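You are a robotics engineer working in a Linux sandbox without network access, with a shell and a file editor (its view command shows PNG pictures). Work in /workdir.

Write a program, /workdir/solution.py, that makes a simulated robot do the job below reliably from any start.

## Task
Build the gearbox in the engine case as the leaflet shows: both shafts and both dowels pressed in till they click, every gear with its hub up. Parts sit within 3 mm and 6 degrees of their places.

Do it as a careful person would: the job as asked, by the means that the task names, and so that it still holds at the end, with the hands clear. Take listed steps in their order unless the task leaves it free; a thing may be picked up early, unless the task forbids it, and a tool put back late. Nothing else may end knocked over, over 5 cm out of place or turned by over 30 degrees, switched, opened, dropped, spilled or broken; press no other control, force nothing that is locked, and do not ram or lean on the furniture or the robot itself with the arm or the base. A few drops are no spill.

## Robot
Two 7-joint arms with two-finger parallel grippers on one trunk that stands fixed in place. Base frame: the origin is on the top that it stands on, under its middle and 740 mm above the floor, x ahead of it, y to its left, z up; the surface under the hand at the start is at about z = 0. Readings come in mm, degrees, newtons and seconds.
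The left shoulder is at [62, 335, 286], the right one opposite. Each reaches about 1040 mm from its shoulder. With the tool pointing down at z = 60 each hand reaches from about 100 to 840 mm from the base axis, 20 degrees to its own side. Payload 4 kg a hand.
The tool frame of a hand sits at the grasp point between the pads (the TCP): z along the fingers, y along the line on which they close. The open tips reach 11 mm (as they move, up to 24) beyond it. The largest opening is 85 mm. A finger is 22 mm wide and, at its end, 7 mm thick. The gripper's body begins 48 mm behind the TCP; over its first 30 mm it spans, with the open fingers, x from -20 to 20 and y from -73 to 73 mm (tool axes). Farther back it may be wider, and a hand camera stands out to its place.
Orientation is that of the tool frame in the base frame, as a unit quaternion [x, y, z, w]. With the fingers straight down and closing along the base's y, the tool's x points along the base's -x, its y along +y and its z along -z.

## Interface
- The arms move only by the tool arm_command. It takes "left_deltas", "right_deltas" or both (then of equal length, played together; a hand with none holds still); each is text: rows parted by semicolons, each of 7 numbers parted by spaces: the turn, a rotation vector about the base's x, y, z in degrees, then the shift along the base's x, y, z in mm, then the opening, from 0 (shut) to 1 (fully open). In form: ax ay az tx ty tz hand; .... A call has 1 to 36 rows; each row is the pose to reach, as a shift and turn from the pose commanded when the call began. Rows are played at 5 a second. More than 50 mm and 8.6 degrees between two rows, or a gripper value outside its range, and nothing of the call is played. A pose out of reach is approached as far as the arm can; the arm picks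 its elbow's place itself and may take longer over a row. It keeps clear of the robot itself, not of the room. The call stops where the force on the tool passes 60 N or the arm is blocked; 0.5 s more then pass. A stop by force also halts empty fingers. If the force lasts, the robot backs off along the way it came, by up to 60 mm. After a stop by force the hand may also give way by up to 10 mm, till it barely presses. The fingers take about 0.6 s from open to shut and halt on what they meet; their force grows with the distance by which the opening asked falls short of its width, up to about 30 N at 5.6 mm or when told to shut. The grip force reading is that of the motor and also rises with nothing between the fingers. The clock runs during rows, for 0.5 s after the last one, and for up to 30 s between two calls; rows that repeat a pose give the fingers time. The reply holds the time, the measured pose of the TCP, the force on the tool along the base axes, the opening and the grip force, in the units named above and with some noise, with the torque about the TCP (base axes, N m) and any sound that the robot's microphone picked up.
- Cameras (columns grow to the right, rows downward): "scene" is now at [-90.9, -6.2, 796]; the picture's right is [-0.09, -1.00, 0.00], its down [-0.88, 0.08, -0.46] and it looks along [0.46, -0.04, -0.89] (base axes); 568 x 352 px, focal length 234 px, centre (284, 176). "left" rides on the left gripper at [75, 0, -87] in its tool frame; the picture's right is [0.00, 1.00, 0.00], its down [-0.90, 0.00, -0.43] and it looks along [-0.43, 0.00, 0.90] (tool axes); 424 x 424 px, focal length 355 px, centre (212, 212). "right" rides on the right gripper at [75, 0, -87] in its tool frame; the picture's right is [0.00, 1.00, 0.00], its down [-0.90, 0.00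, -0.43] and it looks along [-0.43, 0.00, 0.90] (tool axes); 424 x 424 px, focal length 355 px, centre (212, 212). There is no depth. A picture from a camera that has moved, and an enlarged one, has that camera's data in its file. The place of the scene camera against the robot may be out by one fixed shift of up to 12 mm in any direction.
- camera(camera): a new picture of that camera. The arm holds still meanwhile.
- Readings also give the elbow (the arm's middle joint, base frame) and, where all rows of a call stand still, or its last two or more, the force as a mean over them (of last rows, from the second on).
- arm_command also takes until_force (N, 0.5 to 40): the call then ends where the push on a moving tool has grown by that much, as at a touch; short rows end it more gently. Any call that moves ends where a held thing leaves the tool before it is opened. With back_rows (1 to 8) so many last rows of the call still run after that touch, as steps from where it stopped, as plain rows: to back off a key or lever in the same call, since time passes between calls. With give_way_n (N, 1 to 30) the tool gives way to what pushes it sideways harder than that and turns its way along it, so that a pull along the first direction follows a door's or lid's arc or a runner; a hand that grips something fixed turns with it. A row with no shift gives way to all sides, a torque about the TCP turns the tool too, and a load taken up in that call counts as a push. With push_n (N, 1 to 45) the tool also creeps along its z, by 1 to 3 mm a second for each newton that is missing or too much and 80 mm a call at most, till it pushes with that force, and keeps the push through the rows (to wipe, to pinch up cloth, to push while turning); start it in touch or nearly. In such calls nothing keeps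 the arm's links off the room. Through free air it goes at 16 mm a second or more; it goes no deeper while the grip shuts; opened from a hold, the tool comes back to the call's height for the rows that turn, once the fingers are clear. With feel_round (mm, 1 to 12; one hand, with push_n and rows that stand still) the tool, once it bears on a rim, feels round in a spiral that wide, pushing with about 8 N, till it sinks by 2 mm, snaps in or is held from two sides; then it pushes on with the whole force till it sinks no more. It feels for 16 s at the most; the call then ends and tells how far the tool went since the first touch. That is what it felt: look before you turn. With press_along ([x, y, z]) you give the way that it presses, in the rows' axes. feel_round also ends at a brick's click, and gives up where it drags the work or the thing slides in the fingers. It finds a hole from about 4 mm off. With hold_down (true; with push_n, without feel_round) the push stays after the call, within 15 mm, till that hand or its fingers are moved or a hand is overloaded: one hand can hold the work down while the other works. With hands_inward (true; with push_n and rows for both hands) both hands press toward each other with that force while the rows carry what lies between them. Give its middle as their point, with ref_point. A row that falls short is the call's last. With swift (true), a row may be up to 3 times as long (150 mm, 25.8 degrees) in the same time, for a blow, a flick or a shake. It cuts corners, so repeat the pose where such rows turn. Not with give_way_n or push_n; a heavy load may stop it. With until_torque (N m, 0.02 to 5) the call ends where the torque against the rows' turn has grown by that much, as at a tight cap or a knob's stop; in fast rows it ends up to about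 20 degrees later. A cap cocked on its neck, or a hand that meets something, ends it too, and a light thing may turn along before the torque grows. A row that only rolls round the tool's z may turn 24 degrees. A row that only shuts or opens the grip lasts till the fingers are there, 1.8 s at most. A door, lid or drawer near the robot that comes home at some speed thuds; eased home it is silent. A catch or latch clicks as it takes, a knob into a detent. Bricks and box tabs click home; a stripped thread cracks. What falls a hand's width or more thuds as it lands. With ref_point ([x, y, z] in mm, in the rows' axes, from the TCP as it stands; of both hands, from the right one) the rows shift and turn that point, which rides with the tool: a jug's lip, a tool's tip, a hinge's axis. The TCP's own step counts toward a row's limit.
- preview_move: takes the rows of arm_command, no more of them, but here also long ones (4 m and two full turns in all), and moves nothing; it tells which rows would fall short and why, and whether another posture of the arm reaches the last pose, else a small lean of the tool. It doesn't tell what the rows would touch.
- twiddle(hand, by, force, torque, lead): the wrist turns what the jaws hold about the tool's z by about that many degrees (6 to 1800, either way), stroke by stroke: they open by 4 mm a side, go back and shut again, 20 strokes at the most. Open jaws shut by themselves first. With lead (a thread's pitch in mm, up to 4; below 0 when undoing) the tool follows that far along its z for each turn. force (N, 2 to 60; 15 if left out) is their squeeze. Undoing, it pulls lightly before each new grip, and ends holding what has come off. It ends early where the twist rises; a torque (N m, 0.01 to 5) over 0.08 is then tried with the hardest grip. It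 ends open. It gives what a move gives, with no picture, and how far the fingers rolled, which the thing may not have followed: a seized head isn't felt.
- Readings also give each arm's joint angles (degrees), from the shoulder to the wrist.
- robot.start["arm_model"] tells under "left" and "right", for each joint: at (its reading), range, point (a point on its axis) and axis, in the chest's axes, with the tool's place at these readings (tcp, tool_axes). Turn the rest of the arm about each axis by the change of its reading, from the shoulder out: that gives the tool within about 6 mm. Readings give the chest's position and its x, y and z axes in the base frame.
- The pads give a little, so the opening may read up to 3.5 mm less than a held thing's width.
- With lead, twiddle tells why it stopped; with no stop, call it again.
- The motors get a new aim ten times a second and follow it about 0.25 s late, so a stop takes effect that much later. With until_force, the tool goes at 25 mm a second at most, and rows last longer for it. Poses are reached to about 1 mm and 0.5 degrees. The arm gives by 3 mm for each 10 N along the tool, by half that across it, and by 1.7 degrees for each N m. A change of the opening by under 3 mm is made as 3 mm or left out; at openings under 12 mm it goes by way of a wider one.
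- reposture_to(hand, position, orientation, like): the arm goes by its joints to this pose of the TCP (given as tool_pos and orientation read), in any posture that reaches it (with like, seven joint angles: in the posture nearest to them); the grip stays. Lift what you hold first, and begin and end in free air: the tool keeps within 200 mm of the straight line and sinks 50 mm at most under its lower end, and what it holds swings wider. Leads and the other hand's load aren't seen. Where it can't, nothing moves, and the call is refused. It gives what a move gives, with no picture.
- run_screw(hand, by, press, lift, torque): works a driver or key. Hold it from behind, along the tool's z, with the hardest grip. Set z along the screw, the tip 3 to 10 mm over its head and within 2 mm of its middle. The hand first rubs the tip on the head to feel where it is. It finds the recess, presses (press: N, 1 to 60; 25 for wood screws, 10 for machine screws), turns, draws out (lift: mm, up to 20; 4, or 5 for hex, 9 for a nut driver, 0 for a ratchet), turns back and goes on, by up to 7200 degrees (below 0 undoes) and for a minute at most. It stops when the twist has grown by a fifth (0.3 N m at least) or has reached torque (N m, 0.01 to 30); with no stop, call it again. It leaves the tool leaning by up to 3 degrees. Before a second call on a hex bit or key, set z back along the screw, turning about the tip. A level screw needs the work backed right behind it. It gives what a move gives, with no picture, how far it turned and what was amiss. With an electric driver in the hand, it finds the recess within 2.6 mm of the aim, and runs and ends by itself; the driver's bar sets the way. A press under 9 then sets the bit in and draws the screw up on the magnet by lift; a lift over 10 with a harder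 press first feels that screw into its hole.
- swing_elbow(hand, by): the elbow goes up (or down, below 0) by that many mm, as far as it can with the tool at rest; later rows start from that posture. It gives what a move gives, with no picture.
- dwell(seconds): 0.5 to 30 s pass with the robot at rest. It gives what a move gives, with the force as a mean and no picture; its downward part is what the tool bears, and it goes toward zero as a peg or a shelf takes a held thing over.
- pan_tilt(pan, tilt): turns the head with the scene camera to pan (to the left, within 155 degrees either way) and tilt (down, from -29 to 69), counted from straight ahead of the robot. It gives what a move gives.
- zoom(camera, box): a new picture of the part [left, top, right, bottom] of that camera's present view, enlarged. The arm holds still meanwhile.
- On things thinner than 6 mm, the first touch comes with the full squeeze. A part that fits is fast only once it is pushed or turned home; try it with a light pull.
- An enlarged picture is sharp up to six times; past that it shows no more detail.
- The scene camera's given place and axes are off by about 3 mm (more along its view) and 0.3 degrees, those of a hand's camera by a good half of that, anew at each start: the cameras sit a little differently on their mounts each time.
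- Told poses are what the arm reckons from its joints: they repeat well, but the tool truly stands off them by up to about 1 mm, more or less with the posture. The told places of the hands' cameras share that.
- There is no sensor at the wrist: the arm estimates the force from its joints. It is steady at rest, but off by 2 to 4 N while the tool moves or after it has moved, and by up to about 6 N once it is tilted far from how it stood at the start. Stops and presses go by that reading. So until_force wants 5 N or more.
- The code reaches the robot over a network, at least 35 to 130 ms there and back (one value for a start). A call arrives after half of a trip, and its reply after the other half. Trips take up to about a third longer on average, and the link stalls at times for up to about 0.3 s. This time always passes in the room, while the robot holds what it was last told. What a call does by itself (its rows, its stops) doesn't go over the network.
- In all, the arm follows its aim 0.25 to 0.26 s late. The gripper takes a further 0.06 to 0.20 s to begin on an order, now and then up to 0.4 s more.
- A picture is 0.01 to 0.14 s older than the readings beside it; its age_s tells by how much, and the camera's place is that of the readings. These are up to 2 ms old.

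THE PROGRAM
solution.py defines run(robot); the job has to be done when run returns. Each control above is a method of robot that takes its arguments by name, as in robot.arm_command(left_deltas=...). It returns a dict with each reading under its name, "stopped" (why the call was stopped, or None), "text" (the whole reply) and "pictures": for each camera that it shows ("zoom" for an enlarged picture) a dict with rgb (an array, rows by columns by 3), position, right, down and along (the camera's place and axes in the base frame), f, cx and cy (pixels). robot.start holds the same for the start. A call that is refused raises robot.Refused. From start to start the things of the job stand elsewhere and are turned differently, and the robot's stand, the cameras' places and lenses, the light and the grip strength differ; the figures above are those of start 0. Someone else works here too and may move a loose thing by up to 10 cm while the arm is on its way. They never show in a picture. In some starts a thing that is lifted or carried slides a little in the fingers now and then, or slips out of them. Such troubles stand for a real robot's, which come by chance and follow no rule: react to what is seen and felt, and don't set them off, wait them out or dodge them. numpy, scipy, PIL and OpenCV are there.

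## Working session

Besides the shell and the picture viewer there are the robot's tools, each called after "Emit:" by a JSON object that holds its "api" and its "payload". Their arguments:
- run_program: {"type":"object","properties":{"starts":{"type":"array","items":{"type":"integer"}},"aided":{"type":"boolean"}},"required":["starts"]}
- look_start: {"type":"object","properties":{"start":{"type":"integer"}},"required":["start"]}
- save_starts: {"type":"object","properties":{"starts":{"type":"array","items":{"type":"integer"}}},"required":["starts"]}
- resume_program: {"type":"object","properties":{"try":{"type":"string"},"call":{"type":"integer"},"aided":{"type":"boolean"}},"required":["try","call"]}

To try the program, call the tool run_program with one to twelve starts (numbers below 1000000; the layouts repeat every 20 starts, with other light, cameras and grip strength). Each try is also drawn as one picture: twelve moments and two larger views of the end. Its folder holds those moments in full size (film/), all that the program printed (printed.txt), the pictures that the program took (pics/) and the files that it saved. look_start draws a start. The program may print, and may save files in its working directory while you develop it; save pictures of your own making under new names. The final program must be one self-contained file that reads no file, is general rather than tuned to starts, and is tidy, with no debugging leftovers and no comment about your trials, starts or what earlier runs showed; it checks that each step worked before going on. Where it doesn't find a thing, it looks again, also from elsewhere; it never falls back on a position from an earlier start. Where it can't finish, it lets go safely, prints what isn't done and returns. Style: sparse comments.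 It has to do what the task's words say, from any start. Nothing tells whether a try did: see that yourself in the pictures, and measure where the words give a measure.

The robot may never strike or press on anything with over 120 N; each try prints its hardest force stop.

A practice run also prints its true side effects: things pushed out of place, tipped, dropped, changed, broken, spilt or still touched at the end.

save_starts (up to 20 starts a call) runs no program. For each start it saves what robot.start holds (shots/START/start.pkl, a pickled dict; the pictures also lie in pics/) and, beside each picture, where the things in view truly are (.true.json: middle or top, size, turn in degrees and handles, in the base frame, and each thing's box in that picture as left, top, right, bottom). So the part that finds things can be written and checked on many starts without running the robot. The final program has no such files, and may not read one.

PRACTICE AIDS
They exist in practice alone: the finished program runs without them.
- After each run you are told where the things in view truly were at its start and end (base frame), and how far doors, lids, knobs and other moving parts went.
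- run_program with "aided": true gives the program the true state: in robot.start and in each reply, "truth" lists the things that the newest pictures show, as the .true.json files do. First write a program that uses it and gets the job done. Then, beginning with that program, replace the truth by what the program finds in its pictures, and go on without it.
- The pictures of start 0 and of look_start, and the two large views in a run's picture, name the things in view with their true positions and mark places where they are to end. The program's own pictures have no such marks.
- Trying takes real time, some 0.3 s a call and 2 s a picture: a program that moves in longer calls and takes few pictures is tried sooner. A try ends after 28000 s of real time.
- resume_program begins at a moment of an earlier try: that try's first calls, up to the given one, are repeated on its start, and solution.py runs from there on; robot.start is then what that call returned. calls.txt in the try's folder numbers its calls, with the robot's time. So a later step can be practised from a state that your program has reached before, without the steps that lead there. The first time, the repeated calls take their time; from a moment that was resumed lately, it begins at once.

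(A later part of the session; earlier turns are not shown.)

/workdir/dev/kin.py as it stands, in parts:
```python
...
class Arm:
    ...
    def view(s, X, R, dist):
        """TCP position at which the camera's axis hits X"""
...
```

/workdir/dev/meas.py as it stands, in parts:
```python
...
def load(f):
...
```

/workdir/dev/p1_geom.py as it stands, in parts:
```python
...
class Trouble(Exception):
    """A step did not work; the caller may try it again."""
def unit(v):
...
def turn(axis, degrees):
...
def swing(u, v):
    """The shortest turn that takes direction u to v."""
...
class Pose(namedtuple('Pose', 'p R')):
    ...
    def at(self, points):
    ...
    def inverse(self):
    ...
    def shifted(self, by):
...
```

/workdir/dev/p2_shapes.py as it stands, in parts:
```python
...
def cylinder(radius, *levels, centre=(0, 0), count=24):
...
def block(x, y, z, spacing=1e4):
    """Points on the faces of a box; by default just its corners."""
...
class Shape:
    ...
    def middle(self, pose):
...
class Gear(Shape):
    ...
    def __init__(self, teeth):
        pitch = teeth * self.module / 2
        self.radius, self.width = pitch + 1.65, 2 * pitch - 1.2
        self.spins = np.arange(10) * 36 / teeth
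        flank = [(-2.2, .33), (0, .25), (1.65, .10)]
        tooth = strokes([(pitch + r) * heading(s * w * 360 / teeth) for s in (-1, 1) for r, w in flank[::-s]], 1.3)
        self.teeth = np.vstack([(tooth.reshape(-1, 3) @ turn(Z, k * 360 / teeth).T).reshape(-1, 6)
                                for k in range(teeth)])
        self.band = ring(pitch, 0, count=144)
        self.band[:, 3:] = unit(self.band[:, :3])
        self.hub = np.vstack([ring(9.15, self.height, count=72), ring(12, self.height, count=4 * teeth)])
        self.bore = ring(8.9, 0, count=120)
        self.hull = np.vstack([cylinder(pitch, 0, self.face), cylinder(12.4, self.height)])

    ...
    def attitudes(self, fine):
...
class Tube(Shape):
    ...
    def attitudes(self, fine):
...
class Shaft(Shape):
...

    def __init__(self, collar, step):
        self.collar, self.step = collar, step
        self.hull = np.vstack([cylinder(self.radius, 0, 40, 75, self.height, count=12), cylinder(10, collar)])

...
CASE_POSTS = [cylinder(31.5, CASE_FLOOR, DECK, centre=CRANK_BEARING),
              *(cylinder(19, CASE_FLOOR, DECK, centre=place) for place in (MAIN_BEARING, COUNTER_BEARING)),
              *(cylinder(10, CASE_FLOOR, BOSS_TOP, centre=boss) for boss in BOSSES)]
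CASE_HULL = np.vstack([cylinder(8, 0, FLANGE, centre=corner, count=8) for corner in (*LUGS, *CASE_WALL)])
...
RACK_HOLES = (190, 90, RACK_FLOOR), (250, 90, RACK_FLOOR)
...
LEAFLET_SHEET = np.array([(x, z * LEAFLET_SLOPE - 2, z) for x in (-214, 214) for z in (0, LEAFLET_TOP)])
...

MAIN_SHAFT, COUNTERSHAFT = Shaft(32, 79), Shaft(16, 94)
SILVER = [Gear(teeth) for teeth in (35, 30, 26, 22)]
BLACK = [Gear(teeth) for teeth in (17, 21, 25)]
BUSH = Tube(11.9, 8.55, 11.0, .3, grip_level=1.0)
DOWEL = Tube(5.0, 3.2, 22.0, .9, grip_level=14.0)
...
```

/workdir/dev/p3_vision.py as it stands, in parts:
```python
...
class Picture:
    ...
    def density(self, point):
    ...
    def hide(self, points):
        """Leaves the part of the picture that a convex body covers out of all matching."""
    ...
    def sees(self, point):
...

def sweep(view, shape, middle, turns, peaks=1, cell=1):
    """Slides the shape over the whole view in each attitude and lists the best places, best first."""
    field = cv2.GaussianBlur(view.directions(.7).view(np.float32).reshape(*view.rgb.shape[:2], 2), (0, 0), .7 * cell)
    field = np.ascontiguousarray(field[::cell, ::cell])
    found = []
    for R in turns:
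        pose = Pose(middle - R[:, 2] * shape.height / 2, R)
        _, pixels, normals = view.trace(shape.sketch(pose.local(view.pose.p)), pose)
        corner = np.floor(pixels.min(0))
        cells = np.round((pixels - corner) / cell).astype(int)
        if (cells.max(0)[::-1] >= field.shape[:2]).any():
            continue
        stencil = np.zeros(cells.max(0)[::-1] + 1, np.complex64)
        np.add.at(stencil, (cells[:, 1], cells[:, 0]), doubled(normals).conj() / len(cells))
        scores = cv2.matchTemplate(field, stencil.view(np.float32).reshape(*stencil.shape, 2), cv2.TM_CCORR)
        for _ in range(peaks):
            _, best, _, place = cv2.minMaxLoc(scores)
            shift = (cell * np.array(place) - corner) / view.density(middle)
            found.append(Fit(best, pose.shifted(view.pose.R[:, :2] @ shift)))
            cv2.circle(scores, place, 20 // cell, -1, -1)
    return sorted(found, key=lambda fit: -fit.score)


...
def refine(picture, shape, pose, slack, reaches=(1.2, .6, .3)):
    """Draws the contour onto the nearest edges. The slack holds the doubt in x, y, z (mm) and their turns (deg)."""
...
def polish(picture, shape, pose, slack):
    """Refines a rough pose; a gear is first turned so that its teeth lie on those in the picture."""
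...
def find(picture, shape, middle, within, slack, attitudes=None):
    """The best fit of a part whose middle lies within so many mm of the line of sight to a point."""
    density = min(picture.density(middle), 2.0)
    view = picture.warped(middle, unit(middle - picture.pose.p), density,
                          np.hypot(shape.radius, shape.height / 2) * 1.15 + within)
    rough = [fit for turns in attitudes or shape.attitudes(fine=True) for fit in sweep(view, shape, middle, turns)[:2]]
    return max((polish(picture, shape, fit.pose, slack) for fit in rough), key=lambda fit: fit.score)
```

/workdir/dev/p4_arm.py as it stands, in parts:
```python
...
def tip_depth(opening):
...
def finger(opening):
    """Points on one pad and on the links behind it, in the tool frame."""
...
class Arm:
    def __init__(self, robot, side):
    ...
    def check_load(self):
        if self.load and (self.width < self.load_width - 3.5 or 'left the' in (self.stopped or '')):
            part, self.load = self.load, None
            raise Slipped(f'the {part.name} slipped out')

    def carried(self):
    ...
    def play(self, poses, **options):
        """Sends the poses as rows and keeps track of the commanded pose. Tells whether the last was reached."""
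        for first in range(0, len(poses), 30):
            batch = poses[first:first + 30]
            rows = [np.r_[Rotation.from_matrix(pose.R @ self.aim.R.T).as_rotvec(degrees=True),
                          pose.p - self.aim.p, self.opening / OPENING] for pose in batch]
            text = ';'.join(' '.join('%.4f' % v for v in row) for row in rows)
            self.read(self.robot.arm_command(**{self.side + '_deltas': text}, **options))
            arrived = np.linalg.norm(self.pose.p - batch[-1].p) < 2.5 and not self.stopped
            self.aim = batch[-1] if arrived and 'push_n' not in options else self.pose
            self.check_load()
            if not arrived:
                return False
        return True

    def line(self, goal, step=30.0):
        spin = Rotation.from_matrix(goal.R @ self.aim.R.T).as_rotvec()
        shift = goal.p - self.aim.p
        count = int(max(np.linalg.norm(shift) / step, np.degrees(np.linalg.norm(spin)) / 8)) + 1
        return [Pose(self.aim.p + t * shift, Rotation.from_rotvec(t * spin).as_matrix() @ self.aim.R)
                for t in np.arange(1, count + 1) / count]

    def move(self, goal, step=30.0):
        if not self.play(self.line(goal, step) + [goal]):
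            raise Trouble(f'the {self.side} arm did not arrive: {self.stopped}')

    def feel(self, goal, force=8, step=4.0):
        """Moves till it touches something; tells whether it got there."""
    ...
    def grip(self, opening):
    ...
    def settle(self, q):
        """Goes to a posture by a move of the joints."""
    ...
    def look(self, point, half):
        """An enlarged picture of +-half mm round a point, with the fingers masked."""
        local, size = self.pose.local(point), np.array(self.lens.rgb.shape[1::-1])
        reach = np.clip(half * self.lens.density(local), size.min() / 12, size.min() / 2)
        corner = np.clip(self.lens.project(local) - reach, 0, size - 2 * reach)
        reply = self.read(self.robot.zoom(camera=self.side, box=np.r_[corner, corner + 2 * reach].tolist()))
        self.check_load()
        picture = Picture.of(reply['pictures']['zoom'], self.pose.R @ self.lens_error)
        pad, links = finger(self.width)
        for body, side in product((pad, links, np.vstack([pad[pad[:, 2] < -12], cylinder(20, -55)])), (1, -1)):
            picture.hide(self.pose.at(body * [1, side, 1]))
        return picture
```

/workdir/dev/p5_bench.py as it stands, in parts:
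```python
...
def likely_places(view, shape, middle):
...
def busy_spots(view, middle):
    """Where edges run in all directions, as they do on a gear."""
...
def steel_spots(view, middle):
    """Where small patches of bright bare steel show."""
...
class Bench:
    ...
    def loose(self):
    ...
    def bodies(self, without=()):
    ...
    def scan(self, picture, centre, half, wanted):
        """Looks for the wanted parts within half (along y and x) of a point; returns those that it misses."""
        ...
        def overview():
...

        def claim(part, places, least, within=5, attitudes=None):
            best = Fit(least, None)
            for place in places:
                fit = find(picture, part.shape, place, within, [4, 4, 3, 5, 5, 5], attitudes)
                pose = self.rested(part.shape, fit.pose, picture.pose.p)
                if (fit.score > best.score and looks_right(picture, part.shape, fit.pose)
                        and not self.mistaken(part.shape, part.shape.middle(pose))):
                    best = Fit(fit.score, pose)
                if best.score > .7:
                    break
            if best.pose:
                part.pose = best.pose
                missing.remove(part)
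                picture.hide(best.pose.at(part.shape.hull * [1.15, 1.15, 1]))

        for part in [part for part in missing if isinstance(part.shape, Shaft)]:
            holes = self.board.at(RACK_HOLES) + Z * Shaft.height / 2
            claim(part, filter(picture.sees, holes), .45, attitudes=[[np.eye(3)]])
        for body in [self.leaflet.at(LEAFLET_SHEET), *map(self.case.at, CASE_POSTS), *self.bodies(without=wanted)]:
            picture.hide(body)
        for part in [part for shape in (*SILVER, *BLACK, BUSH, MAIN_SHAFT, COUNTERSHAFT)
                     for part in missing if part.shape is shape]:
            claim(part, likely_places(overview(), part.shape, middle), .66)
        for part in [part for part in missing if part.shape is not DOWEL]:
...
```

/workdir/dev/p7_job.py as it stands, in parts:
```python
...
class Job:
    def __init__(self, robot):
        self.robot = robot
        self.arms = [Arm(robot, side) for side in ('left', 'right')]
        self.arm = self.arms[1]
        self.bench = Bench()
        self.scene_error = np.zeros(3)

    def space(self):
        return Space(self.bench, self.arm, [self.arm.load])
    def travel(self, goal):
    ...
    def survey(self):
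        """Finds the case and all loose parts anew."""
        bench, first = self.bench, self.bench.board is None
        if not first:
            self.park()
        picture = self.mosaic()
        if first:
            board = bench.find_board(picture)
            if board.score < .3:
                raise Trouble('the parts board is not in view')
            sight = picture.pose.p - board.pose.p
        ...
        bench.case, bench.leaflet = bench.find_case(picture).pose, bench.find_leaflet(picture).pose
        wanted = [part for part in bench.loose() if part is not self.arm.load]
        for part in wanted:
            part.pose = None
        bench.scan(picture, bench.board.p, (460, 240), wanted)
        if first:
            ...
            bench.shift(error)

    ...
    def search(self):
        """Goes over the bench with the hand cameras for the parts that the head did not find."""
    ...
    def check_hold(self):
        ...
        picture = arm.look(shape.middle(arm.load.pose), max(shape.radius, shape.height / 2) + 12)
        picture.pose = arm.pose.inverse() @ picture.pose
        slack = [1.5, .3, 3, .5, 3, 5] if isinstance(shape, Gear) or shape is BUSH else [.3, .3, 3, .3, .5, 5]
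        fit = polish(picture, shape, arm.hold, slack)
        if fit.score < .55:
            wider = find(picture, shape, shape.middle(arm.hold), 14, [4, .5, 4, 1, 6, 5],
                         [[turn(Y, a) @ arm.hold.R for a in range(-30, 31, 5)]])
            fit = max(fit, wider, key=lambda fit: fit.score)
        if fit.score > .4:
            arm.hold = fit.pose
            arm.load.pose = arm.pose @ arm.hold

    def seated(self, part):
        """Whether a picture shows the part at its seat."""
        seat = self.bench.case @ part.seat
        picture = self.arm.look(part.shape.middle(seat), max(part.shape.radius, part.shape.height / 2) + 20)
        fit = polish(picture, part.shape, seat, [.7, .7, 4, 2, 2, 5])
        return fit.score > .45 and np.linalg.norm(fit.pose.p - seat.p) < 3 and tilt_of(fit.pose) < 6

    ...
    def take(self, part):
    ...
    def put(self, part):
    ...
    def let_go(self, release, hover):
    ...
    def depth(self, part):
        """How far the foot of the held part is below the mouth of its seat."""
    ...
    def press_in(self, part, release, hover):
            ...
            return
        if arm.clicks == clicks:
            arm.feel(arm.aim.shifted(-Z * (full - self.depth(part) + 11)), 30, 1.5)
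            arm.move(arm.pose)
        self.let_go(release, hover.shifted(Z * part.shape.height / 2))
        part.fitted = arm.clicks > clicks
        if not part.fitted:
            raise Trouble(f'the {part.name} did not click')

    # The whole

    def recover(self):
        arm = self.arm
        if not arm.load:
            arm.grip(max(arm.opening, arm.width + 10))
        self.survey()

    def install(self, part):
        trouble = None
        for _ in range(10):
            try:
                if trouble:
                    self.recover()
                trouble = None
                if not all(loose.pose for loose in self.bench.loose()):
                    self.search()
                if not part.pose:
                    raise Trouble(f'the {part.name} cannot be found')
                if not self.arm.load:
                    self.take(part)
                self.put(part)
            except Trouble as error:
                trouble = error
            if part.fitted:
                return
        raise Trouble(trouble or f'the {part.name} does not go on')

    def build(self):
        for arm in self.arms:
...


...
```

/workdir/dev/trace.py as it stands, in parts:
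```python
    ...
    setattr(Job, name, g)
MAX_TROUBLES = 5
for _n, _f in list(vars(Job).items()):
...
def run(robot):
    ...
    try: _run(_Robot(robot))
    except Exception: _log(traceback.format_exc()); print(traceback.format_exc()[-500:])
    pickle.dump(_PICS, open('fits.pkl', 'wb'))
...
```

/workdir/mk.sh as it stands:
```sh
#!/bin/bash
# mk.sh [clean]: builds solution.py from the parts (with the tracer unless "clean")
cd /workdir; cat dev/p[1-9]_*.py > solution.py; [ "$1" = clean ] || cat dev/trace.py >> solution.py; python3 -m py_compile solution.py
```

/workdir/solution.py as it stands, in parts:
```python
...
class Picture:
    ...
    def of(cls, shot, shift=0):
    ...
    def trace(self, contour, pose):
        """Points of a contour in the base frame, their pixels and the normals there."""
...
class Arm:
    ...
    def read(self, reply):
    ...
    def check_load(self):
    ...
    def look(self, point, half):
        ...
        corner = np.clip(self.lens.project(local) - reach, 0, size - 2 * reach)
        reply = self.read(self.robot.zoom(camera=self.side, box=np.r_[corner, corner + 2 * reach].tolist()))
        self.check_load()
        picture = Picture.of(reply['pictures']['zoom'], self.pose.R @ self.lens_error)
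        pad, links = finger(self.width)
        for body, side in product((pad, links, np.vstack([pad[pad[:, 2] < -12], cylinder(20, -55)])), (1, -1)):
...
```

```bash
cd /workdir; cat > dev/sub.py <<'EOF'
import glob
def sub(old, new, count=1):
    hits=[(f,open(f).read()) for f in sorted(glob.glob('/workdir/dev/p[1-9]_*.py'))+['/workdir/dev/trace.py']]
    hits=[(f,s) for f,s in hits if old in s]
    assert sum(s.count(old) for f,s in hits)==count,(old,[(f,s.count(old)) for f,s in hits])
    for f,s in hits: open(f,'w').write(s.replace(old,new))
def between(a, b, new):
    hits=[(f,open(f).read()) for f in sorted(glob.glob('/workdir/dev/p[1-9]_*.py'))]
    hits=[(f,s) for f,s in hits if a in s]; assert len(hits)==1 and hits[0][1].count(a)==1,(a,[f for f,s in hits])
    f,s=hits[0]; i=s.index(a); j=s.index(b,i+1) if b else len(s); open(f,'w').write(s[:i]+new+s[j:])
EOF
python3 - <<'EOF'
exec(open('/workdir/dev/sub.py').read())
sub('''        reply = self.read(self.robot.zoom(camera=self.side, box=np.r_[corner, corner + 2 * reach].tolist()))
        self.check_load()
        picture = Picture.of(reply['pictures']['zoom'], self.pose.R @ self.lens_error)
''','''        reply = self.robot.zoom(camera=self.side, box=np.r_[corner, corner + 2 * reach].tolist())
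        picture = Picture.of(reply['pictures']['zoom'], self.pose.R @ self.lens_error)
''')
EOF
./mk.sh; cat runs/012_start0/log.txt | cut -c1-220 | head -60; cat runs/012_start0/pics/*zoom.json | tail -40 | tr -d '\n ' | cut -c1-800; ls runs/012_start0/pics
```

```text
  1   1.6  . arm l  [363.1 101.3 240.2] az180 t0.1 F [ 0.2  0.4 -0.2] w 85.3 
  2   4.0  . arm l  [319.8 330.  229.6] az220 t0.0 F [ 0.5 -1.3  0.1] w 85.3 
  3   4.9  . swi l {'by': 200} [319.9 329.9 229.6] az220 t0.0 F [ 0.2 -0.8  0.6] w 85.3 
  4   5.9  . rep l  [319.9 329.9 229.6] az220 t0.0 F [ 0.2 -0.8  0.6] w 85.3 
  5   9.1  . arm l  [289.6 439.9 230. ] az-50 t0.1 F [-0.7 -0.4  0.1] w 85.3 
  6  11.8  . arm l  [289.4 440.  229.7] az25 t0.1 F [-0.9 -0.3 -0.2] w 85.3 
  7  13.2  . arm r  [ 376.  -263.   240.1] az180 t0.1 F [2.2 0.6 1. ] w 85.3 
  8  15.2  . arm r  [ 319.5 -329.9  229.5] az140 t0.2 F [1.7 2.3 1.9] w 85.3 
  9  18.1  . swi r {'by': 200} [ 320.2 -329.6  229.9] az140 t0.2 F [-0.2  1.1  0.1] w 85.3 
 10  21.0  . rep r  [ 320.  -329.9  230.1] az140 t0.2 F [0.7 1.1 0.5] w 85.3 
 11  24.1  . arm r  [ 289.5 -440.3  229.9] az50 t0.3 F [ 1.4  2.6 -0.5] w 85.3 
 12  26.9  . arm r  [ 290.  -440.6  229.7] az-25 t0.2 F [0.7 0.8 0. ] w 85.3 
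 12  26.9  > survey 
 19  28.1   > hover_over 
 19  28.1    > travel 
 20  38.5     . rep r  [ 372.8 -272.8  234.1] az33 t0.3 F [-0.8  1.5  0.8] w 85.3 
 21  40.8     . rep r  [323.3 -56.7 229.9] az90 t0.1 F [ 1.7 -0.7  1.6] w 85.3 
 22  41.8     . arm r  [323.2 -56.6 229.8] az90 t0.1 F [ 1.2 -0.2  1.3] w 85.3 
 22  41.8   > find_case 
 23  41.8  Traceback (most recent call last):
  File "solution.py", line 1475, in run
    try: _run(_Robot(robot))
         ~~~~^^^^^^^^^^^^^^^
  File "solution.py", line 1380, in run
    job.build()
    ~~~~~~~~~^^
  File "solution.py", line 1371, in build
    self.survey()
    ~~~~~~~~~~~^^
  File "solution.py", line 1445, in g
    r = f(self, *a, **k)
  File "solution.py", line 1133, in survey
    self.find_case(middle, 140)
    ~~~~~~~~~~~~~~^^^^^^^^^^^^^
  File "solution.py", line 1445, in g
    r = f(self, *a, **k)
  File "solution.py", line 1172, in find_case
    picture = self.arm.look(point, half)
  File "solution.py", line 640, in look
    reply = self.read(self.robot.zoom(camera=self.side, box=np.r_[corner, corner + 2 * reach].tolist()))
  File "solution.py", line 528, in read
    self.pose = Pose(np.array(reply[self.side + '_tool_pos'], float),
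                              ~~~~~^^^^^^^^^^^^^^^^^^^^^^^^^
KeyError: 'right_tool_pos'

{"position":[-90.0,0.0,796.6],"right":[-0.0004,-1.0,0.0],"down":[-0.8825,0.0004,-0.4703],"along":[0.4703,-0.0002,-0.8825],"f":1200.0,"cx":852.3,"cy":352.0,"age_s":0.052}{"position":[-90.0,0.0,796.6],"right":[-0.0004,-1.0,0.0],"down":[-0.8825,0.0004,-0.4703],"along":[0.4703,-0.0002,-0.8825],"f":1198.9,"cx":284.0,"cy":351.8,"age_s":0.028}{"position":[-90.0,0.0,796.6],"right":[-0.0004,-1.0,0.0],"down":[-0.8825,0.0004,-0.4703],"along":[0.4703,-0.0002,-0.8825],"f":1200.0,"cx":-284.3,"cy":352.0,"age_s":0.051}{"position":[-90.0,0.0,796.6],"right":[-0.0004,-1.0,0.0],"down":[-0.8825,0.0004,-0.4703],"along":[0.4703,-0.0002,-0.8825],"f":1200.0,"cx":852.3,"cy":0.0,"age_s":0.041}{"position":[-90.0,0.0,796.6],"right":[-0.0004,-1.0,0.0],"down":[-0.8825,0.0004,-0.4703],"along":[0.4703,-0.0002,-0.8825],"f"
000_left.json
000_left.png
000_right.json
000_right.png
000_scene.json
000_scene.png
018_zoom.json
018_zoom.png
019_zoom.json
019_zoom.png
020_zoom.json
020_zoom.png
021_zoom.json
021_zoom.png
022_zoom.json
022_zoom.png
023_zoom.json
023_zoom.png
028_zoom.json
028_zoom.png
```

Emit:
{"api": "run_program", "payload": {"starts": [0], "aided": true}}

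```text
start 0: the program ran to its end; ended at 240 s after 124 calls; force stops 0; side effects: gb main is still touched; picture: runs/013_start0/film.png
truly, at the start (base frame, mm): largest silver gear middle [201.0, 300.0, 15.0], turned 144.0 degrees; small black gear middle [457.0, -138.0, 20.0], turned -168.0 degrees; large silver gear middle [341.0, 234.0, 20.0], turned -17.0 degrees; middle black gear middle [275.0, -330.0, 20.0], turned -90.0 degrees; small silver gear middle [441.0, 57.0, 20.0], turned 95.0 degrees; large black gear middle [200.0, -289.0, 14.0], turned -86.0 degrees; smallest silver gear middle [233.0, 156.0, 20.0], turned 115.0 degrees; bronze bush middle [297.0, -425.0, 6.0], turned 160.0 degrees; black main shaft middle [440.0, -230.0, 71.0], turned -90.0 degrees; silver countershaft middle [440.0, -290.0, 71.0], turned -90.0 degrees; hollow dowel middle [500.0, 59.0, 5.0], turned 135.0 degrees; hollow dowel middle [420.0, -115.0, 17.0], turned -4.0 degrees; left engine case middle [321.0, -40.0, 27.0], turned -90.0 degrees; gearbox parts board middle [350.0, -40.0, 15.0], turned -90.0 degrees; gearbox leaflet middle [625.0, -40.0, 133.0], turned -90.0 degrees
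truly, at the end (base frame, mm): largest silver gear middle [201.0, 300.0, 15.0], turned 143.0 degrees; small black gear middle [457.0, -138.0, 20.0], turned -168.0 degrees; large silver gear middle [341.0, 234.0, 20.0], turned -17.0 degrees; middle black gear middle [275.0, -330.0, 20.0], turned -90.0 degrees; small silver gear middle [441.0, 57.0, 20.0], turned 95.0 degrees; large black gear middle [200.0, -289.0, 14.0], turned -86.0 degrees; smallest silver gear middle [233.0, 156.0, 20.0], turned 115.0 degrees; black main shaft middle [232.0, 154.0, 120.0], turned 95.0 degrees; silver countershaft middle [440.0, -312.0, 75.0], turned -78.0 degrees; hollow dowel middle [500.0, 59.0, 5.0], turned 135.0 degrees; hollow dowel middle [420.0, -115.0, 17.0], turned -4.0 degrees; left engine case middle [222.0, 135.0, 72.0], turned 50.0 degrees; orange shop t-shirt middle [408.0, 533.0, 44.0], its own corners (two of the hem, then the upper outer ends) [[400.0, 627.0, 3.0], [426.0, 523.0, 2.0], [279.0, 614.0, 12.0], [467.0, 602.0, 1.0]], the middle of its top edge [376.0, 423.0, 5.0], 12% lying open; gearbox parts board middle [350.0, -40.0, 15.0], turned -90.0 degrees; gearbox leaflet middle [625.0, -40.0, 133.0], turned -90.0 degrees
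  r = f(self, *a, **k)
  File "solution.py", line 1286, in put
    self.find_case(bench.case.at(part.seat.p * [1, 1, 0] + DECK * Z), 70 if part.pressed_in else 110)
    ~~~~~~~~~~~~~~^^^^^^^^^^^^^^^^^^^^^^^^^^^^^^^^^^^^^^^^^^^^^^^^^^^^^^^^^^^^^^^^^^^^^^^^^^^^^^^^^^^
  File "solution.py", line 1455, in g
    if len(_S['troubles']) > MAX_TROUBLES: raise SystemError('too many troubles')
                                           ^^^^^^^^^^^^^^^^^^^^^^^^^^^^^^^^^^^^^^
SystemError: too many troubles

fitted 0, 124 calls, sim 240 s, real 219 s ['40:the right arm did not arrive: None', '64:the case is not where it was', '79:the case is not where it was', '94:the case is not where it was', '109:the case is not where it was', '124:the case is not where it was']
```

```bash
cd /workdir; cat runs/013_start0/log.txt | cut -c1-230 | sed -n '13,100p'; cd runs/013_start0; python3 ../../dev/mont.py /tmp/m.png 4 0.9 $(ls o*.jpg | head -8)
```

```text
 12  26.9  > survey 
 19  28.0   > hover_over 
 19  28.0    > travel 
 20  40.2     . rep r  [ 372.8 -272.9  233.6] az33 t0.2 F [0.6 0.9 1.2] w 85.3 
 21  42.4     . rep r  [323.2 -56.9 230.1] az90 t0.2 F [1.7 0.4 0.7] w 85.3 
 22  43.5     . arm r  [323.4 -57.2 230. ] az90 t0.3 F [1.7 0.5 0.7] w 85.3 
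 22  43.5   > find_case 
 23  43.5    ~ refine 0.87 [326.1 -61.5  26.8] moved [ 2.5  0.5 -0.2] tilt 0.2
 23  43.5      black main shaft (array([ 441.1, -229.7,   71. ]), 0)
 23  43.5      silver countershaft (array([ 440.8, -289.5,   71.1]), 1)
 23  43.5      largest silver gear (array([200.7, 300.2,  15.6]), 15)
 23  43.5      large silver gear (array([340.9, 234.2,  20.2]), 0)
 23  43.5      small black gear (array([ 457.2, -137.5,   20.3]), 1)
 23  43.5      small silver gear (array([440.9,  57.3,  20.3]), 1)
 23  43.5      middle black gear (array([ 276.1, -330.4,   20. ]), 0)
 23  43.5      smallest silver gear (array([233. , 156.1,  20.3]), 1)
 23  43.5      large black gear (array([ 201.2, -289.5,   13.9]), 17)
 23  43.5      bronze bush (array([ 297.9, -424.9,    6. ]), 2)
 23  43.5      first dowel (array([ 418.3, -114.1,   17.4]), 88)
 23  43.5      second dowel (array([499.2,  59.4,   5.2]), 91)
 23  43.5      case [326.1 -61.6  14. ] scene [ 5.2  0.3 -5. ] lens [array([-0.6,  0.4,  1.6]), array([ 2.3, -1.2, -1.5])]
 23  43.5  > install black main shaft
 23  43.5   > take black main shaft
 23  43.5    > approach black main shaft
 23  43.5     > travel 
 24  46.8      . arm r  [ 440.6 -230.1  184.6] az75 t0.4 F [0.  3.5 2. ] w 50.0 
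 24  46.8     > spot black main shaft
 25  46.8      ~ find 0.81 [ 441.9 -228.3   72.9] moved [0.8 1.4 1.8] tilt 0.2
 25  46.8      ~ refine 0.81 [ 441.8 -228.8   71.3] moved [0.  0.2 0.3] tilt 0.2
 25  46.8      = True TRUE [440.0, -230.0, 71.0] t0 err [1.8 1.2 0.3]
 26  49.1     . arm r  [ 442.3 -228.6  184.9] az75 t0.2 F [-0.9  2.   1.6] w 30.5 
 26  49.1     = grasp 2.1 right [ 441.9 -228.7   84.8] w 16 open 30
 27  51.1    . arm r  [ 441.6 -229.1  105. ] az75 t0.4 F [0.8 1.6 2.5] w 30.0 
 28  51.1    ~ polish 0.83 [ 441.7 -228.7   71.8] moved [-0.1  0.1  0.5] tilt 0.3
 29  52.8    . arm r {'until_force': 8} [ 441.2 -229.    84.8] az75 t0.3 F [1.6 2.3 1. ] w 30.0 
 30  54.2    . arm r  [ 441.  -228.9   84.7] az75 t0.1 F [-2.1  1.5  0.7] w 16.7 
 31  56.0    . arm r  [ 441.9 -228.9  125.3] az75 t0.3 F [-0.3  0.9 -2.8] w 16.7 
 31  56.0   > put black main shaft
 31  56.0    > plan_release 
 31  56.0     = fit 0.2 [326.3 -61.9  87.9] open 29
 31  56.0    > travel 
 32  58.2     . arm r  [326.2 -62.  135.4] az120 t0.5 F [ 1.   0.8 -1.9] w 16.7 
 32  58.2    > find_case 
 33  58.2     ~ refine 0.86 [325.9 -60.9  27.8] moved [-0.2  0.7  0.8] tilt 0.2
 33  58.2    > check_hold 
 34  58.2     ~ polish 0.17 [ 0.5 -0.1 12.8] moved [ 0.1 -0.1 -0. ] tilt 179.7
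 34  58.2     ~ find 0.14 [36.8 -0.6 31.6] moved [36.5 -0.6 18.7] tilt 148.8
 34  58.2     = None TRUE [327.0, -63.0, 122.0] t1 err [-1.   1.4  0.5]
 34  58.2    > plan_release 
 34  58.2     = fit 0.8 [326.1 -61.2  88.7] open 29
 34  58.2    > press_in black main shaft
 35  60.0     . arm r  [326.  -61.4 104.9] az120 t0.5 F [-0.8  1.8  0.4] w 16.7 
 36  63.6     . arm r {'until_force': 8} [325.2 -61.1  89.9] az120 t0.6 F [-0.6  2.3  0.4] w 16.7 ['stopped in row 13 (right hand): FORCE']
 37  66.0     . arm r {'until_force': 30} [324.6 -61.1  85.4] az120 t0.4 F [-7.3 -0.8 19.5] w 16.7 ['heard: snap']
 38  67.0     . arm r  [324.6 -61.1  85.4] az120 t0.4 F [-7.  -0.7 19.2] w 16.7 
 39  69.0     . arm r  [324.5 -61.   85.4] az120 t0.4 F [0.3 2.8 1.7] w 28.9 
 40  71.1     . arm r  [325.7 -61.5 183.4] az120 t0.4 F [0.9 2.4 0. ] w 29.2 
 40  71.1     TROUBLE the right arm did not arrive: None
 40  71.1   > recover 
 41  72.3    . arm r  [325.7 -61.6 183.4] az120 t0.4 F [ 1.1  2.3 -0.3] w 38.9 
 41  72.3    > survey 
 41  72.3     > park 
 41  72.3      > travel 
 42  74.8       . rep r  [ 372.7 -275.6  212.5] az47 t0.5 F [ 1.4  3.5 -0.5] w 39.2 
 43  77.5       . rep r  [ 289.8 -439.8  230.5] az-25 t0.1 F [ 0.9  2.7 -0.5] w 39.2 
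 44  78.5       . arm r  [ 290.1 -439.7  230.3] az-25 t0.1 F [ 0.9  2.7 -0.5] w 38.9 
 51  79.5        black main shaft (array([330.1, -62.4,  69.2]), 2)
 51  79.5        silver countershaft (array([ 440.3, -289.2,   71.1]), 1)
 51  79.5        largest silver gear (array([200.7, 300.2,  15.6]), 15)
 51  79.5        large silver gear (array([341. , 234.2,  20.2]), 0)
 51  79.5        small black gear (array([309.9,  50.1,  35. ]), 56)
 51  79.5        small silver gear (array([441. ,  57.3,  20.3]), 1)
 51  79.5        middle black gear (array([ 276.1, -330.3,   20.1]), 0)
 51  79.5        smallest silver gear (array([233. , 156.1,  20.3]), 1)
 51  79.5        large black gear (array([ 201.2, -289.4,   14. ]), 17)
 51  79.5        bronze bush (array([ 297.9, -424.9,    6. ]), 2)
 51  79.5        first dowel (array([499.2,  59.3,   5.3]), 91)
 51  79.5        second dowel (array([ 418.5, -114.2,   17. ]), 90)
 51  79.5        case [326.2 -61.4  14. ] scene [ 5.2  0.3 -5. ] lens [array([-0.6,  0.4,  1.6]), array([ 2.3, -1.2, -1.5])]
 51  79.5   > take black main shaft
 51  79.5    > approach black main shaft
 51  79.5     > travel 
 52  94.2      . rep r  [ 373.6 -276.3  212.3] az3 t0.2 F [0.8 1.  1.2] w 39.2 
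 53  96.5      . rep r  [327.8 -62.3 183.3] az30 t0.3 F [2.1 0.7 0.5] w 39.2 
 54  97.9      . arm r  [328.2 -62.4 183.1] az30 t0.3 F [2.2 1.2 0.8] w 50.8 
 54  97.9     > spot black main shaft
 55  97.9      ~ find 0.66 [327.6 -61.3  77.7] moved [-2.5  1.1  8.5] tilt 0.4
 55  97.9      ~ refine 0.66 [327.6 -61.4  77.6] moved [-0.  -0.  -0.1] tilt 0.3
```

View /tmp/m.png

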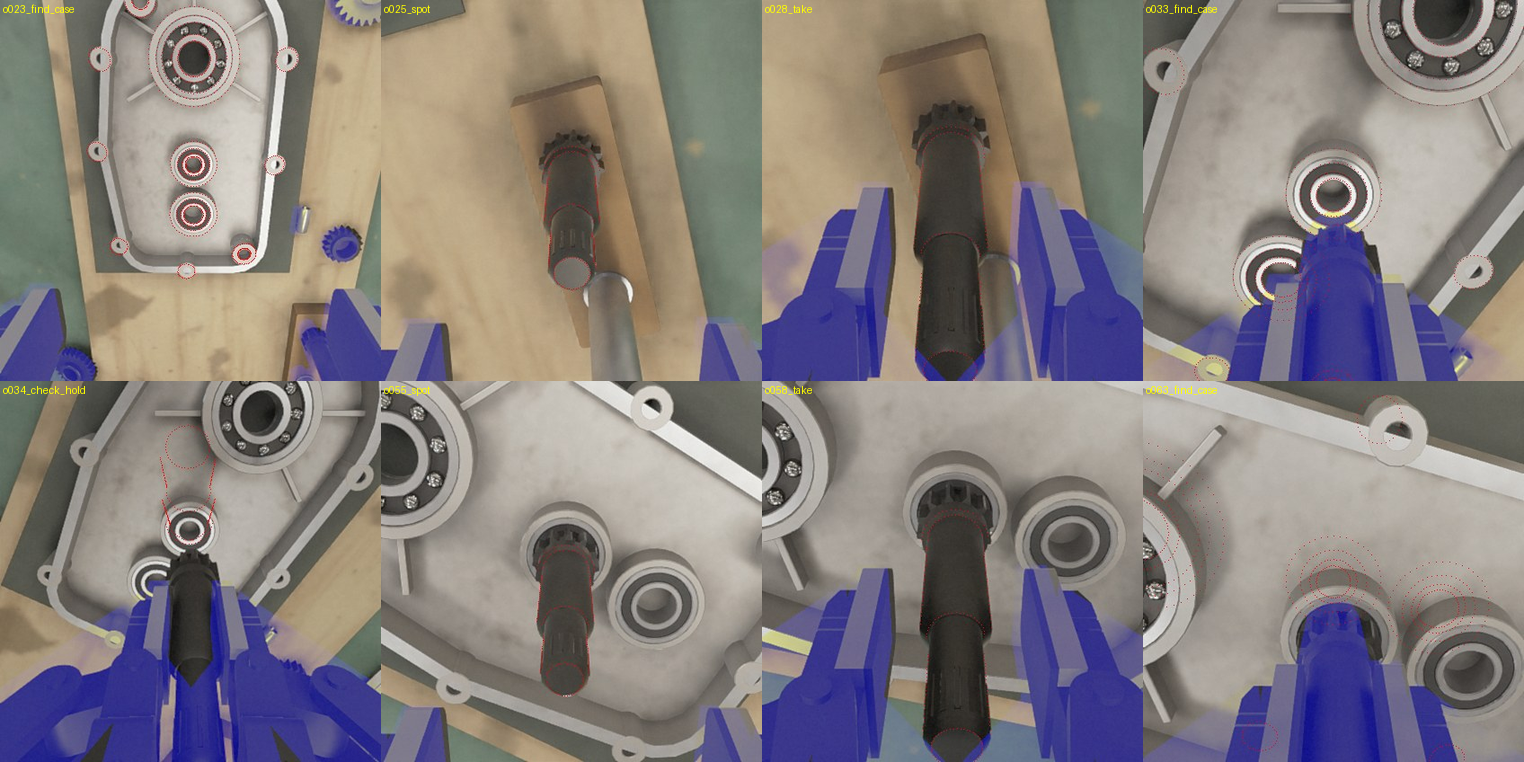

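```bash
cd /workdir; python3 - <<'EOF'
exec(open('/workdir/dev/sub.py').read())
# commanded pose
between('''            arrived = np.linalg.norm(self.pose.p - batch[-1].p)''','''    def line(self''','''            if not self.stopped:
                self.aim = batch[-1]
            elif "row's line" in self.stopped:
                way = unit(batch[-1].p - self.aim.p)
                self.aim = Pose(self.aim.p + way * (way @ (self.pose.p - self.aim.p)), batch[-1].R)
            else:
                self.aim = self.pose
            self.check_load()
            if self.stopped:
                return False
        return True

''')
sub('''        if not self.play(self.line(goal, step) + [goal]):
            raise Trouble(f'the {self.side} arm did not arrive: {self.stopped}')
''','''        if not self.play(self.line(goal, step) + [goal]) or np.linalg.norm(self.pose.p - goal.p) > 5:
            raise Trouble(f'the {self.side} arm did not arrive: {self.stopped}')
''')
sub('''        pad, links = finger(self.width)
        for body, side in product((pad, links, np.vstack([pad[pad[:, 2] < -12], cylinder(20, -55)])), (1, -1)):
''','''        pad, links = finger(self.width)
        knuckle = np.vstack([pad[pad[:, 2] == pad[:, 2].min()], block((-15, 15), (12, 30), (-62, -58))])
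        for body, side in product((pad, links, knuckle), (1, -1)):
''')
sub('''        self.hull = np.vstack([cylinder(pitch, 0, self.face), cylinder(12.4, self.height)])''',
    '''        self.hull = np.vstack([cylinder(pitch, 0, self.face), cylinder(12.4, self.height), cylinder(6, 0, count=4)])''')
sub('''    def __init__(self, collar, step):
        self.collar, self.step = collar, step
        self.hull = np.vstack([cylinder(self.radius, 0, 40, 75, self.height, count=12), cylinder(10, collar)])''',
'''    def __init__(self, collar, step, widest):
        self.collar, self.step = collar, step
        self.hull = np.vstack([cylinder(6, 0, self.height), cylinder(self.radius, 50, step), cylinder(widest, 16, collar)])''')
sub("Shaft(32, 79), Shaft(16, 94)","Shaft(32, 79, 12), Shaft(16, 94, 10)")
# sweep limited to a disc
sub('def sweep(view, shape, middle, turns, peaks=1, cell=1):','def sweep(view, shape, middle, turns, peaks=1, cell=1, within=None):')
sub('''        for _ in range(peaks):
            _, best, _, place = cv2.minMaxLoc(scores)
''','''        allowed = within and cv2.circle(np.zeros(scores.shape, np.uint8), (corner / cell).astype(int).tolist(),
                                        int(within * view.density(middle) / cell), 1, -1)
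        for _ in range(peaks):
            _, best, _, place = cv2.minMaxLoc(scores, allowed)
''')
sub('''    rough = [fit for turns in attitudes or shape.attitudes(fine=True) for fit in sweep(view, shape, middle, turns)[:2]]''',
'''    rough = [fit for turns in attitudes or shape.attitudes(fine=True)
             for fit in sweep(view, shape, middle, turns, within=within + 3)[:2]]''')
# scan
between('''        for part in [part for part in missing if isinstance(part.shape, Shaft)]:''',None,'''        for part in [part for part in missing if part.pose and picture.sees(part.shape.middle(part.pose))]:
            if polish(picture, part.shape, part.pose, [2, 2, 1, 2, 2, 3]).score > (.35 if part.shape is DOWEL else .55):
                settle(part, part.pose)
        for part in [part for part in missing if isinstance(part.shape, Shaft)]:
            holes = self.board.at(RACK_HOLES) + Z * Shaft.height / 2
            claim(part, filter(picture.sees, holes), .45, attitudes=[[np.eye(3)]])
        for body in [self.leaflet.at(LEAFLET_SHEET), *map(self.case.at, CASE_POSTS), *self.bodies(without=wanted)]:
            picture.hide(body)
        for part in [part for shape in (*SILVER, *BLACK, BUSH, MAIN_SHAFT, COUNTERSHAFT)
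                     for part in missing if part.shape is shape]:
            claim(part, likely_places(overview(), part.shape, middle), .66)
        picture.hide(self.case.at(CASE_HULL))
        for part in [part for part in missing if part.shape is not DOWEL and not part.pose]:
            claim(part, busy_spots(overview(), middle), .5, within=22)
        spots = steel_spots(overview(), middle)
        for part in [part for part in missing if part.shape is DOWEL]:
            while spots and part in missing:
                claim(part, [spots.pop(0)], .45 if part.pose else .35)
        self.suspects = busy_spots(overview(), middle) if missing else []
        return missing
''')
sub('''            if best.pose:
                part.pose = best.pose
                missing.remove(part)
                picture.hide(best.pose.at(part.shape.hull * [1.15, 1.15, 1]))
''','''            if best.pose:
                settle(part, best.pose)
''')
sub('''        def claim(part, places''','''        def settle(part, pose):
            part.pose = pose
            missing.remove(part)
            picture.hide(pose.at(part.shape.hull * [1.15, 1.15, 1]))

        def claim(part, places''')
sub('''        wanted = [part for part in bench.loose() if part is not self.arm.load]
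        for part in wanted:
            part.pose = None
        bench.scan(picture, bench.board.p, (460, 240), wanted)''','''        bench.scan(picture, bench.board.p, (460, 240), [part for part in bench.loose() if part is not self.arm.load])''')
sub('''            part, self.load = self.load, None
''','''            part, self.load = self.load, None
            part.pose = None
''')
between('''        picture.pose = arm.pose.inverse() @ picture.pose
        slack''','''    def seated''','''        picture.pose = arm.pose.inverse() @ picture.pose
        picture.mask[:] = 1
        slack = [.3, .3, 3, .3, .5, 5] if arm.load.pressed_in else [1.5, .3, 3, .5, 3, 5]
        fit = polish(picture, shape, arm.hold, slack)
        if fit.score < .55:
            pivot, down = Pose(Z * (tip_depth(arm.width) - 5), np.eye(3)), -arm.pose.R[2] * [1, 0, 1]
            guesses = [Pose(pivot.p + slide * down, turn(Y, tilt)) @ pivot.inverse() @ arm.hold
                       for slide, tilt in product(range(-3, 13, 3), range(-24, 25, 6))]
            other = max((refine(picture, shape, guess, [2, .3, 2, .5, 4, 3], (1.5, .8)) for guess in guesses),
                        key=lambda fit: fit.score)
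            other = polish(picture, shape, other.pose, [2, .3, 2, .5, 4, 3])
            fit = other if other.score > fit.score + .1 else fit
        if fit.score > .4:
            arm.hold = fit.pose
            arm.load.pose = arm.pose @ arm.hold

''')
between('''        if arm.clicks == clicks:
            arm.feel''','''    def install''','''        if arm.clicks == clicks:
            arm.feel(arm.aim.shifted(-Z * (full - self.depth(part) + 10)), 30, 1.5)
        part.fitted = arm.clicks > clicks
        arm.play([arm.aim.shifted(Z * (arm.pose.p[2] - arm.aim.p[2]))])
        self.let_go(release, hover.shifted(Z * part.shape.height / 2))
        if not part.fitted:
            self.press_home(part)

    def press_home(self, part):
        """Pushes on top of a part that stands in its seat with the shut fingers."""
        arm, clicks = self.arm, self.arm.clicks
        top = self.bench.case.at(part.seat.at(Z * part.shape.height))
        R = swing(arm.aim.axis, -Z) @ arm.aim.R
        above = Pose(top + Z * (tip_depth(0) + 25), R)
        self.travel(above)
        arm.grip(0)
        arm.feel(above.shifted(-38 * Z), 38, 2)
        part.fitted = arm.clicks > clicks
        arm.move(above)
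        if not part.fitted:
            raise Trouble(f'the {part.name} did not click')

    # The whole

    def recover(self):
        arm = self.arm
        if not arm.load or arm.load.fitted:
            arm.grip(max(arm.opening, arm.width + 10))
        self.survey()

''')
between('''    def install(self, part):''','''    def build''','''    def install(self, part):
        for _ in range(10):
            try:
                if self.trouble:
                    self.recover()
                self.trouble = None
                if not all(loose.pose for loose in self.bench.loose()):
                    self.search()
                if not part.pose:
                    raise Trouble(f'the {part.name} cannot be found')
                if not self.arm.load:
                    self.take(part)
                self.put(part)
            except Trouble as trouble:
                self.trouble = trouble
            if part.fitted:
                return
        raise self.trouble or Trouble(f'the {part.name} does not go on')

''')
sub('''        self.scene_error = np.zeros(3)
''','''        self.scene_error = np.zeros(3)
        self.trouble = None
''')
sub("print(traceback.format_exc()[-500:])","print(traceback.format_exc()[-150:])")
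sub("MAX_TROUBLES = 5","MAX_TROUBLES = 2")
EOF
./mk.sh
```

```text
(no output)
```

Emit:
{"api": "run_program", "payload": {"starts": [0], "aided": true}}

```text
start 0: the program ran to its end; ended at 145 s after 75 calls; force stops 0; side effects: gb lay is still touched; picture: runs/014_start0/film.png
truly, at the start (base frame, mm): largest silver gear middle [201.0, 300.0, 15.0], turned 144.0 degrees; small black gear middle [457.0, -138.0, 20.0], turned -168.0 degrees; large silver gear middle [341.0, 234.0, 20.0], turned -17.0 degrees; middle black gear middle [275.0, -330.0, 20.0], turned -90.0 degrees; small silver gear middle [441.0, 57.0, 20.0], turned 95.0 degrees; large black gear middle [200.0, -289.0, 14.0], turned -86.0 degrees; smallest silver gear middle [233.0, 156.0, 20.0], turned 115.0 degrees; bronze bush middle [297.0, -425.0, 6.0], turned 160.0 degrees; black main shaft middle [440.0, -230.0, 71.0], turned -90.0 degrees; silver countershaft middle [440.0, -290.0, 71.0], turned -90.0 degrees; hollow dowel middle [500.0, 59.0, 5.0], turned 135.0 degrees; hollow dowel middle [420.0, -115.0, 17.0], turned -4.0 degrees; left engine case middle [321.0, -40.0, 27.0], turned -90.0 degrees; gearbox parts board middle [350.0, -40.0, 15.0], turned -90.0 degrees; gearbox leaflet middle [625.0, -40.0, 133.0], turned -90.0 degrees
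truly, at the end (base frame, mm): largest silver gear middle [201.0, 300.0, 15.0], turned 143.0 degrees; small black gear middle [457.0, -138.0, 20.0], turned -168.0 degrees; large silver gear middle [341.0, 234.0, 20.0], turned -17.0 degrees; middle black gear middle [275.0, -330.0, 20.0], turned -90.0 degrees; small silver gear middle [441.0, 57.0, 20.0], turned 95.0 degrees; large black gear middle [200.0, -289.0, 14.0], turned -86.0 degrees; smallest silver gear middle [233.0, 156.0, 20.0], turned 115.0 degrees; bronze bush middle [297.0, -425.0, 6.0], turned 160.0 degrees; black main shaft middle [325.0, -62.0, 75.0], turned -49.0 degrees; silver countershaft middle [329.0, -107.0, 150.0], turned -63.0 degrees; hollow dowel middle [500.0, 59.0, 5.0], turned 135.0 degrees; hollow dowel middle [420.0, -115.0, 17.0], turned -4.0 degrees; left engine case middle [321.0, -40.0, 27.0], turned -90.0 degrees; gearbox parts board middle [350.0, -40.0, 15.0], turned -90.0 degrees; orange shop t-shirt middle [408.0, 533.0, 44.0], its own corners (two of the hem, then the upper outer ends) [[400.0, 627.0, 3.0], [426.0, 523.0, 2.0], [279.0, 614.0, 12.0], [467.0, 602.0, 1.0]], the middle of its top edge [376.0, 423.0, 5.0], 12% lying open; gearbox leaflet middle [625.0, -40.0, 133.0], turned -90.0 degrees
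ise SystemError('too many troubles')
                                           ^^^^^^^^^^^^^^^^^^^^^^^^^^^^^^^^^^^^^^
SystemError: too many troubles

fitted 1, 75 calls, sim 145 s, real 94 s ['56:the right arm did not arrive: None', '74:the right arm did not arrive: None', '75:the right arm did not arrive: None']
```

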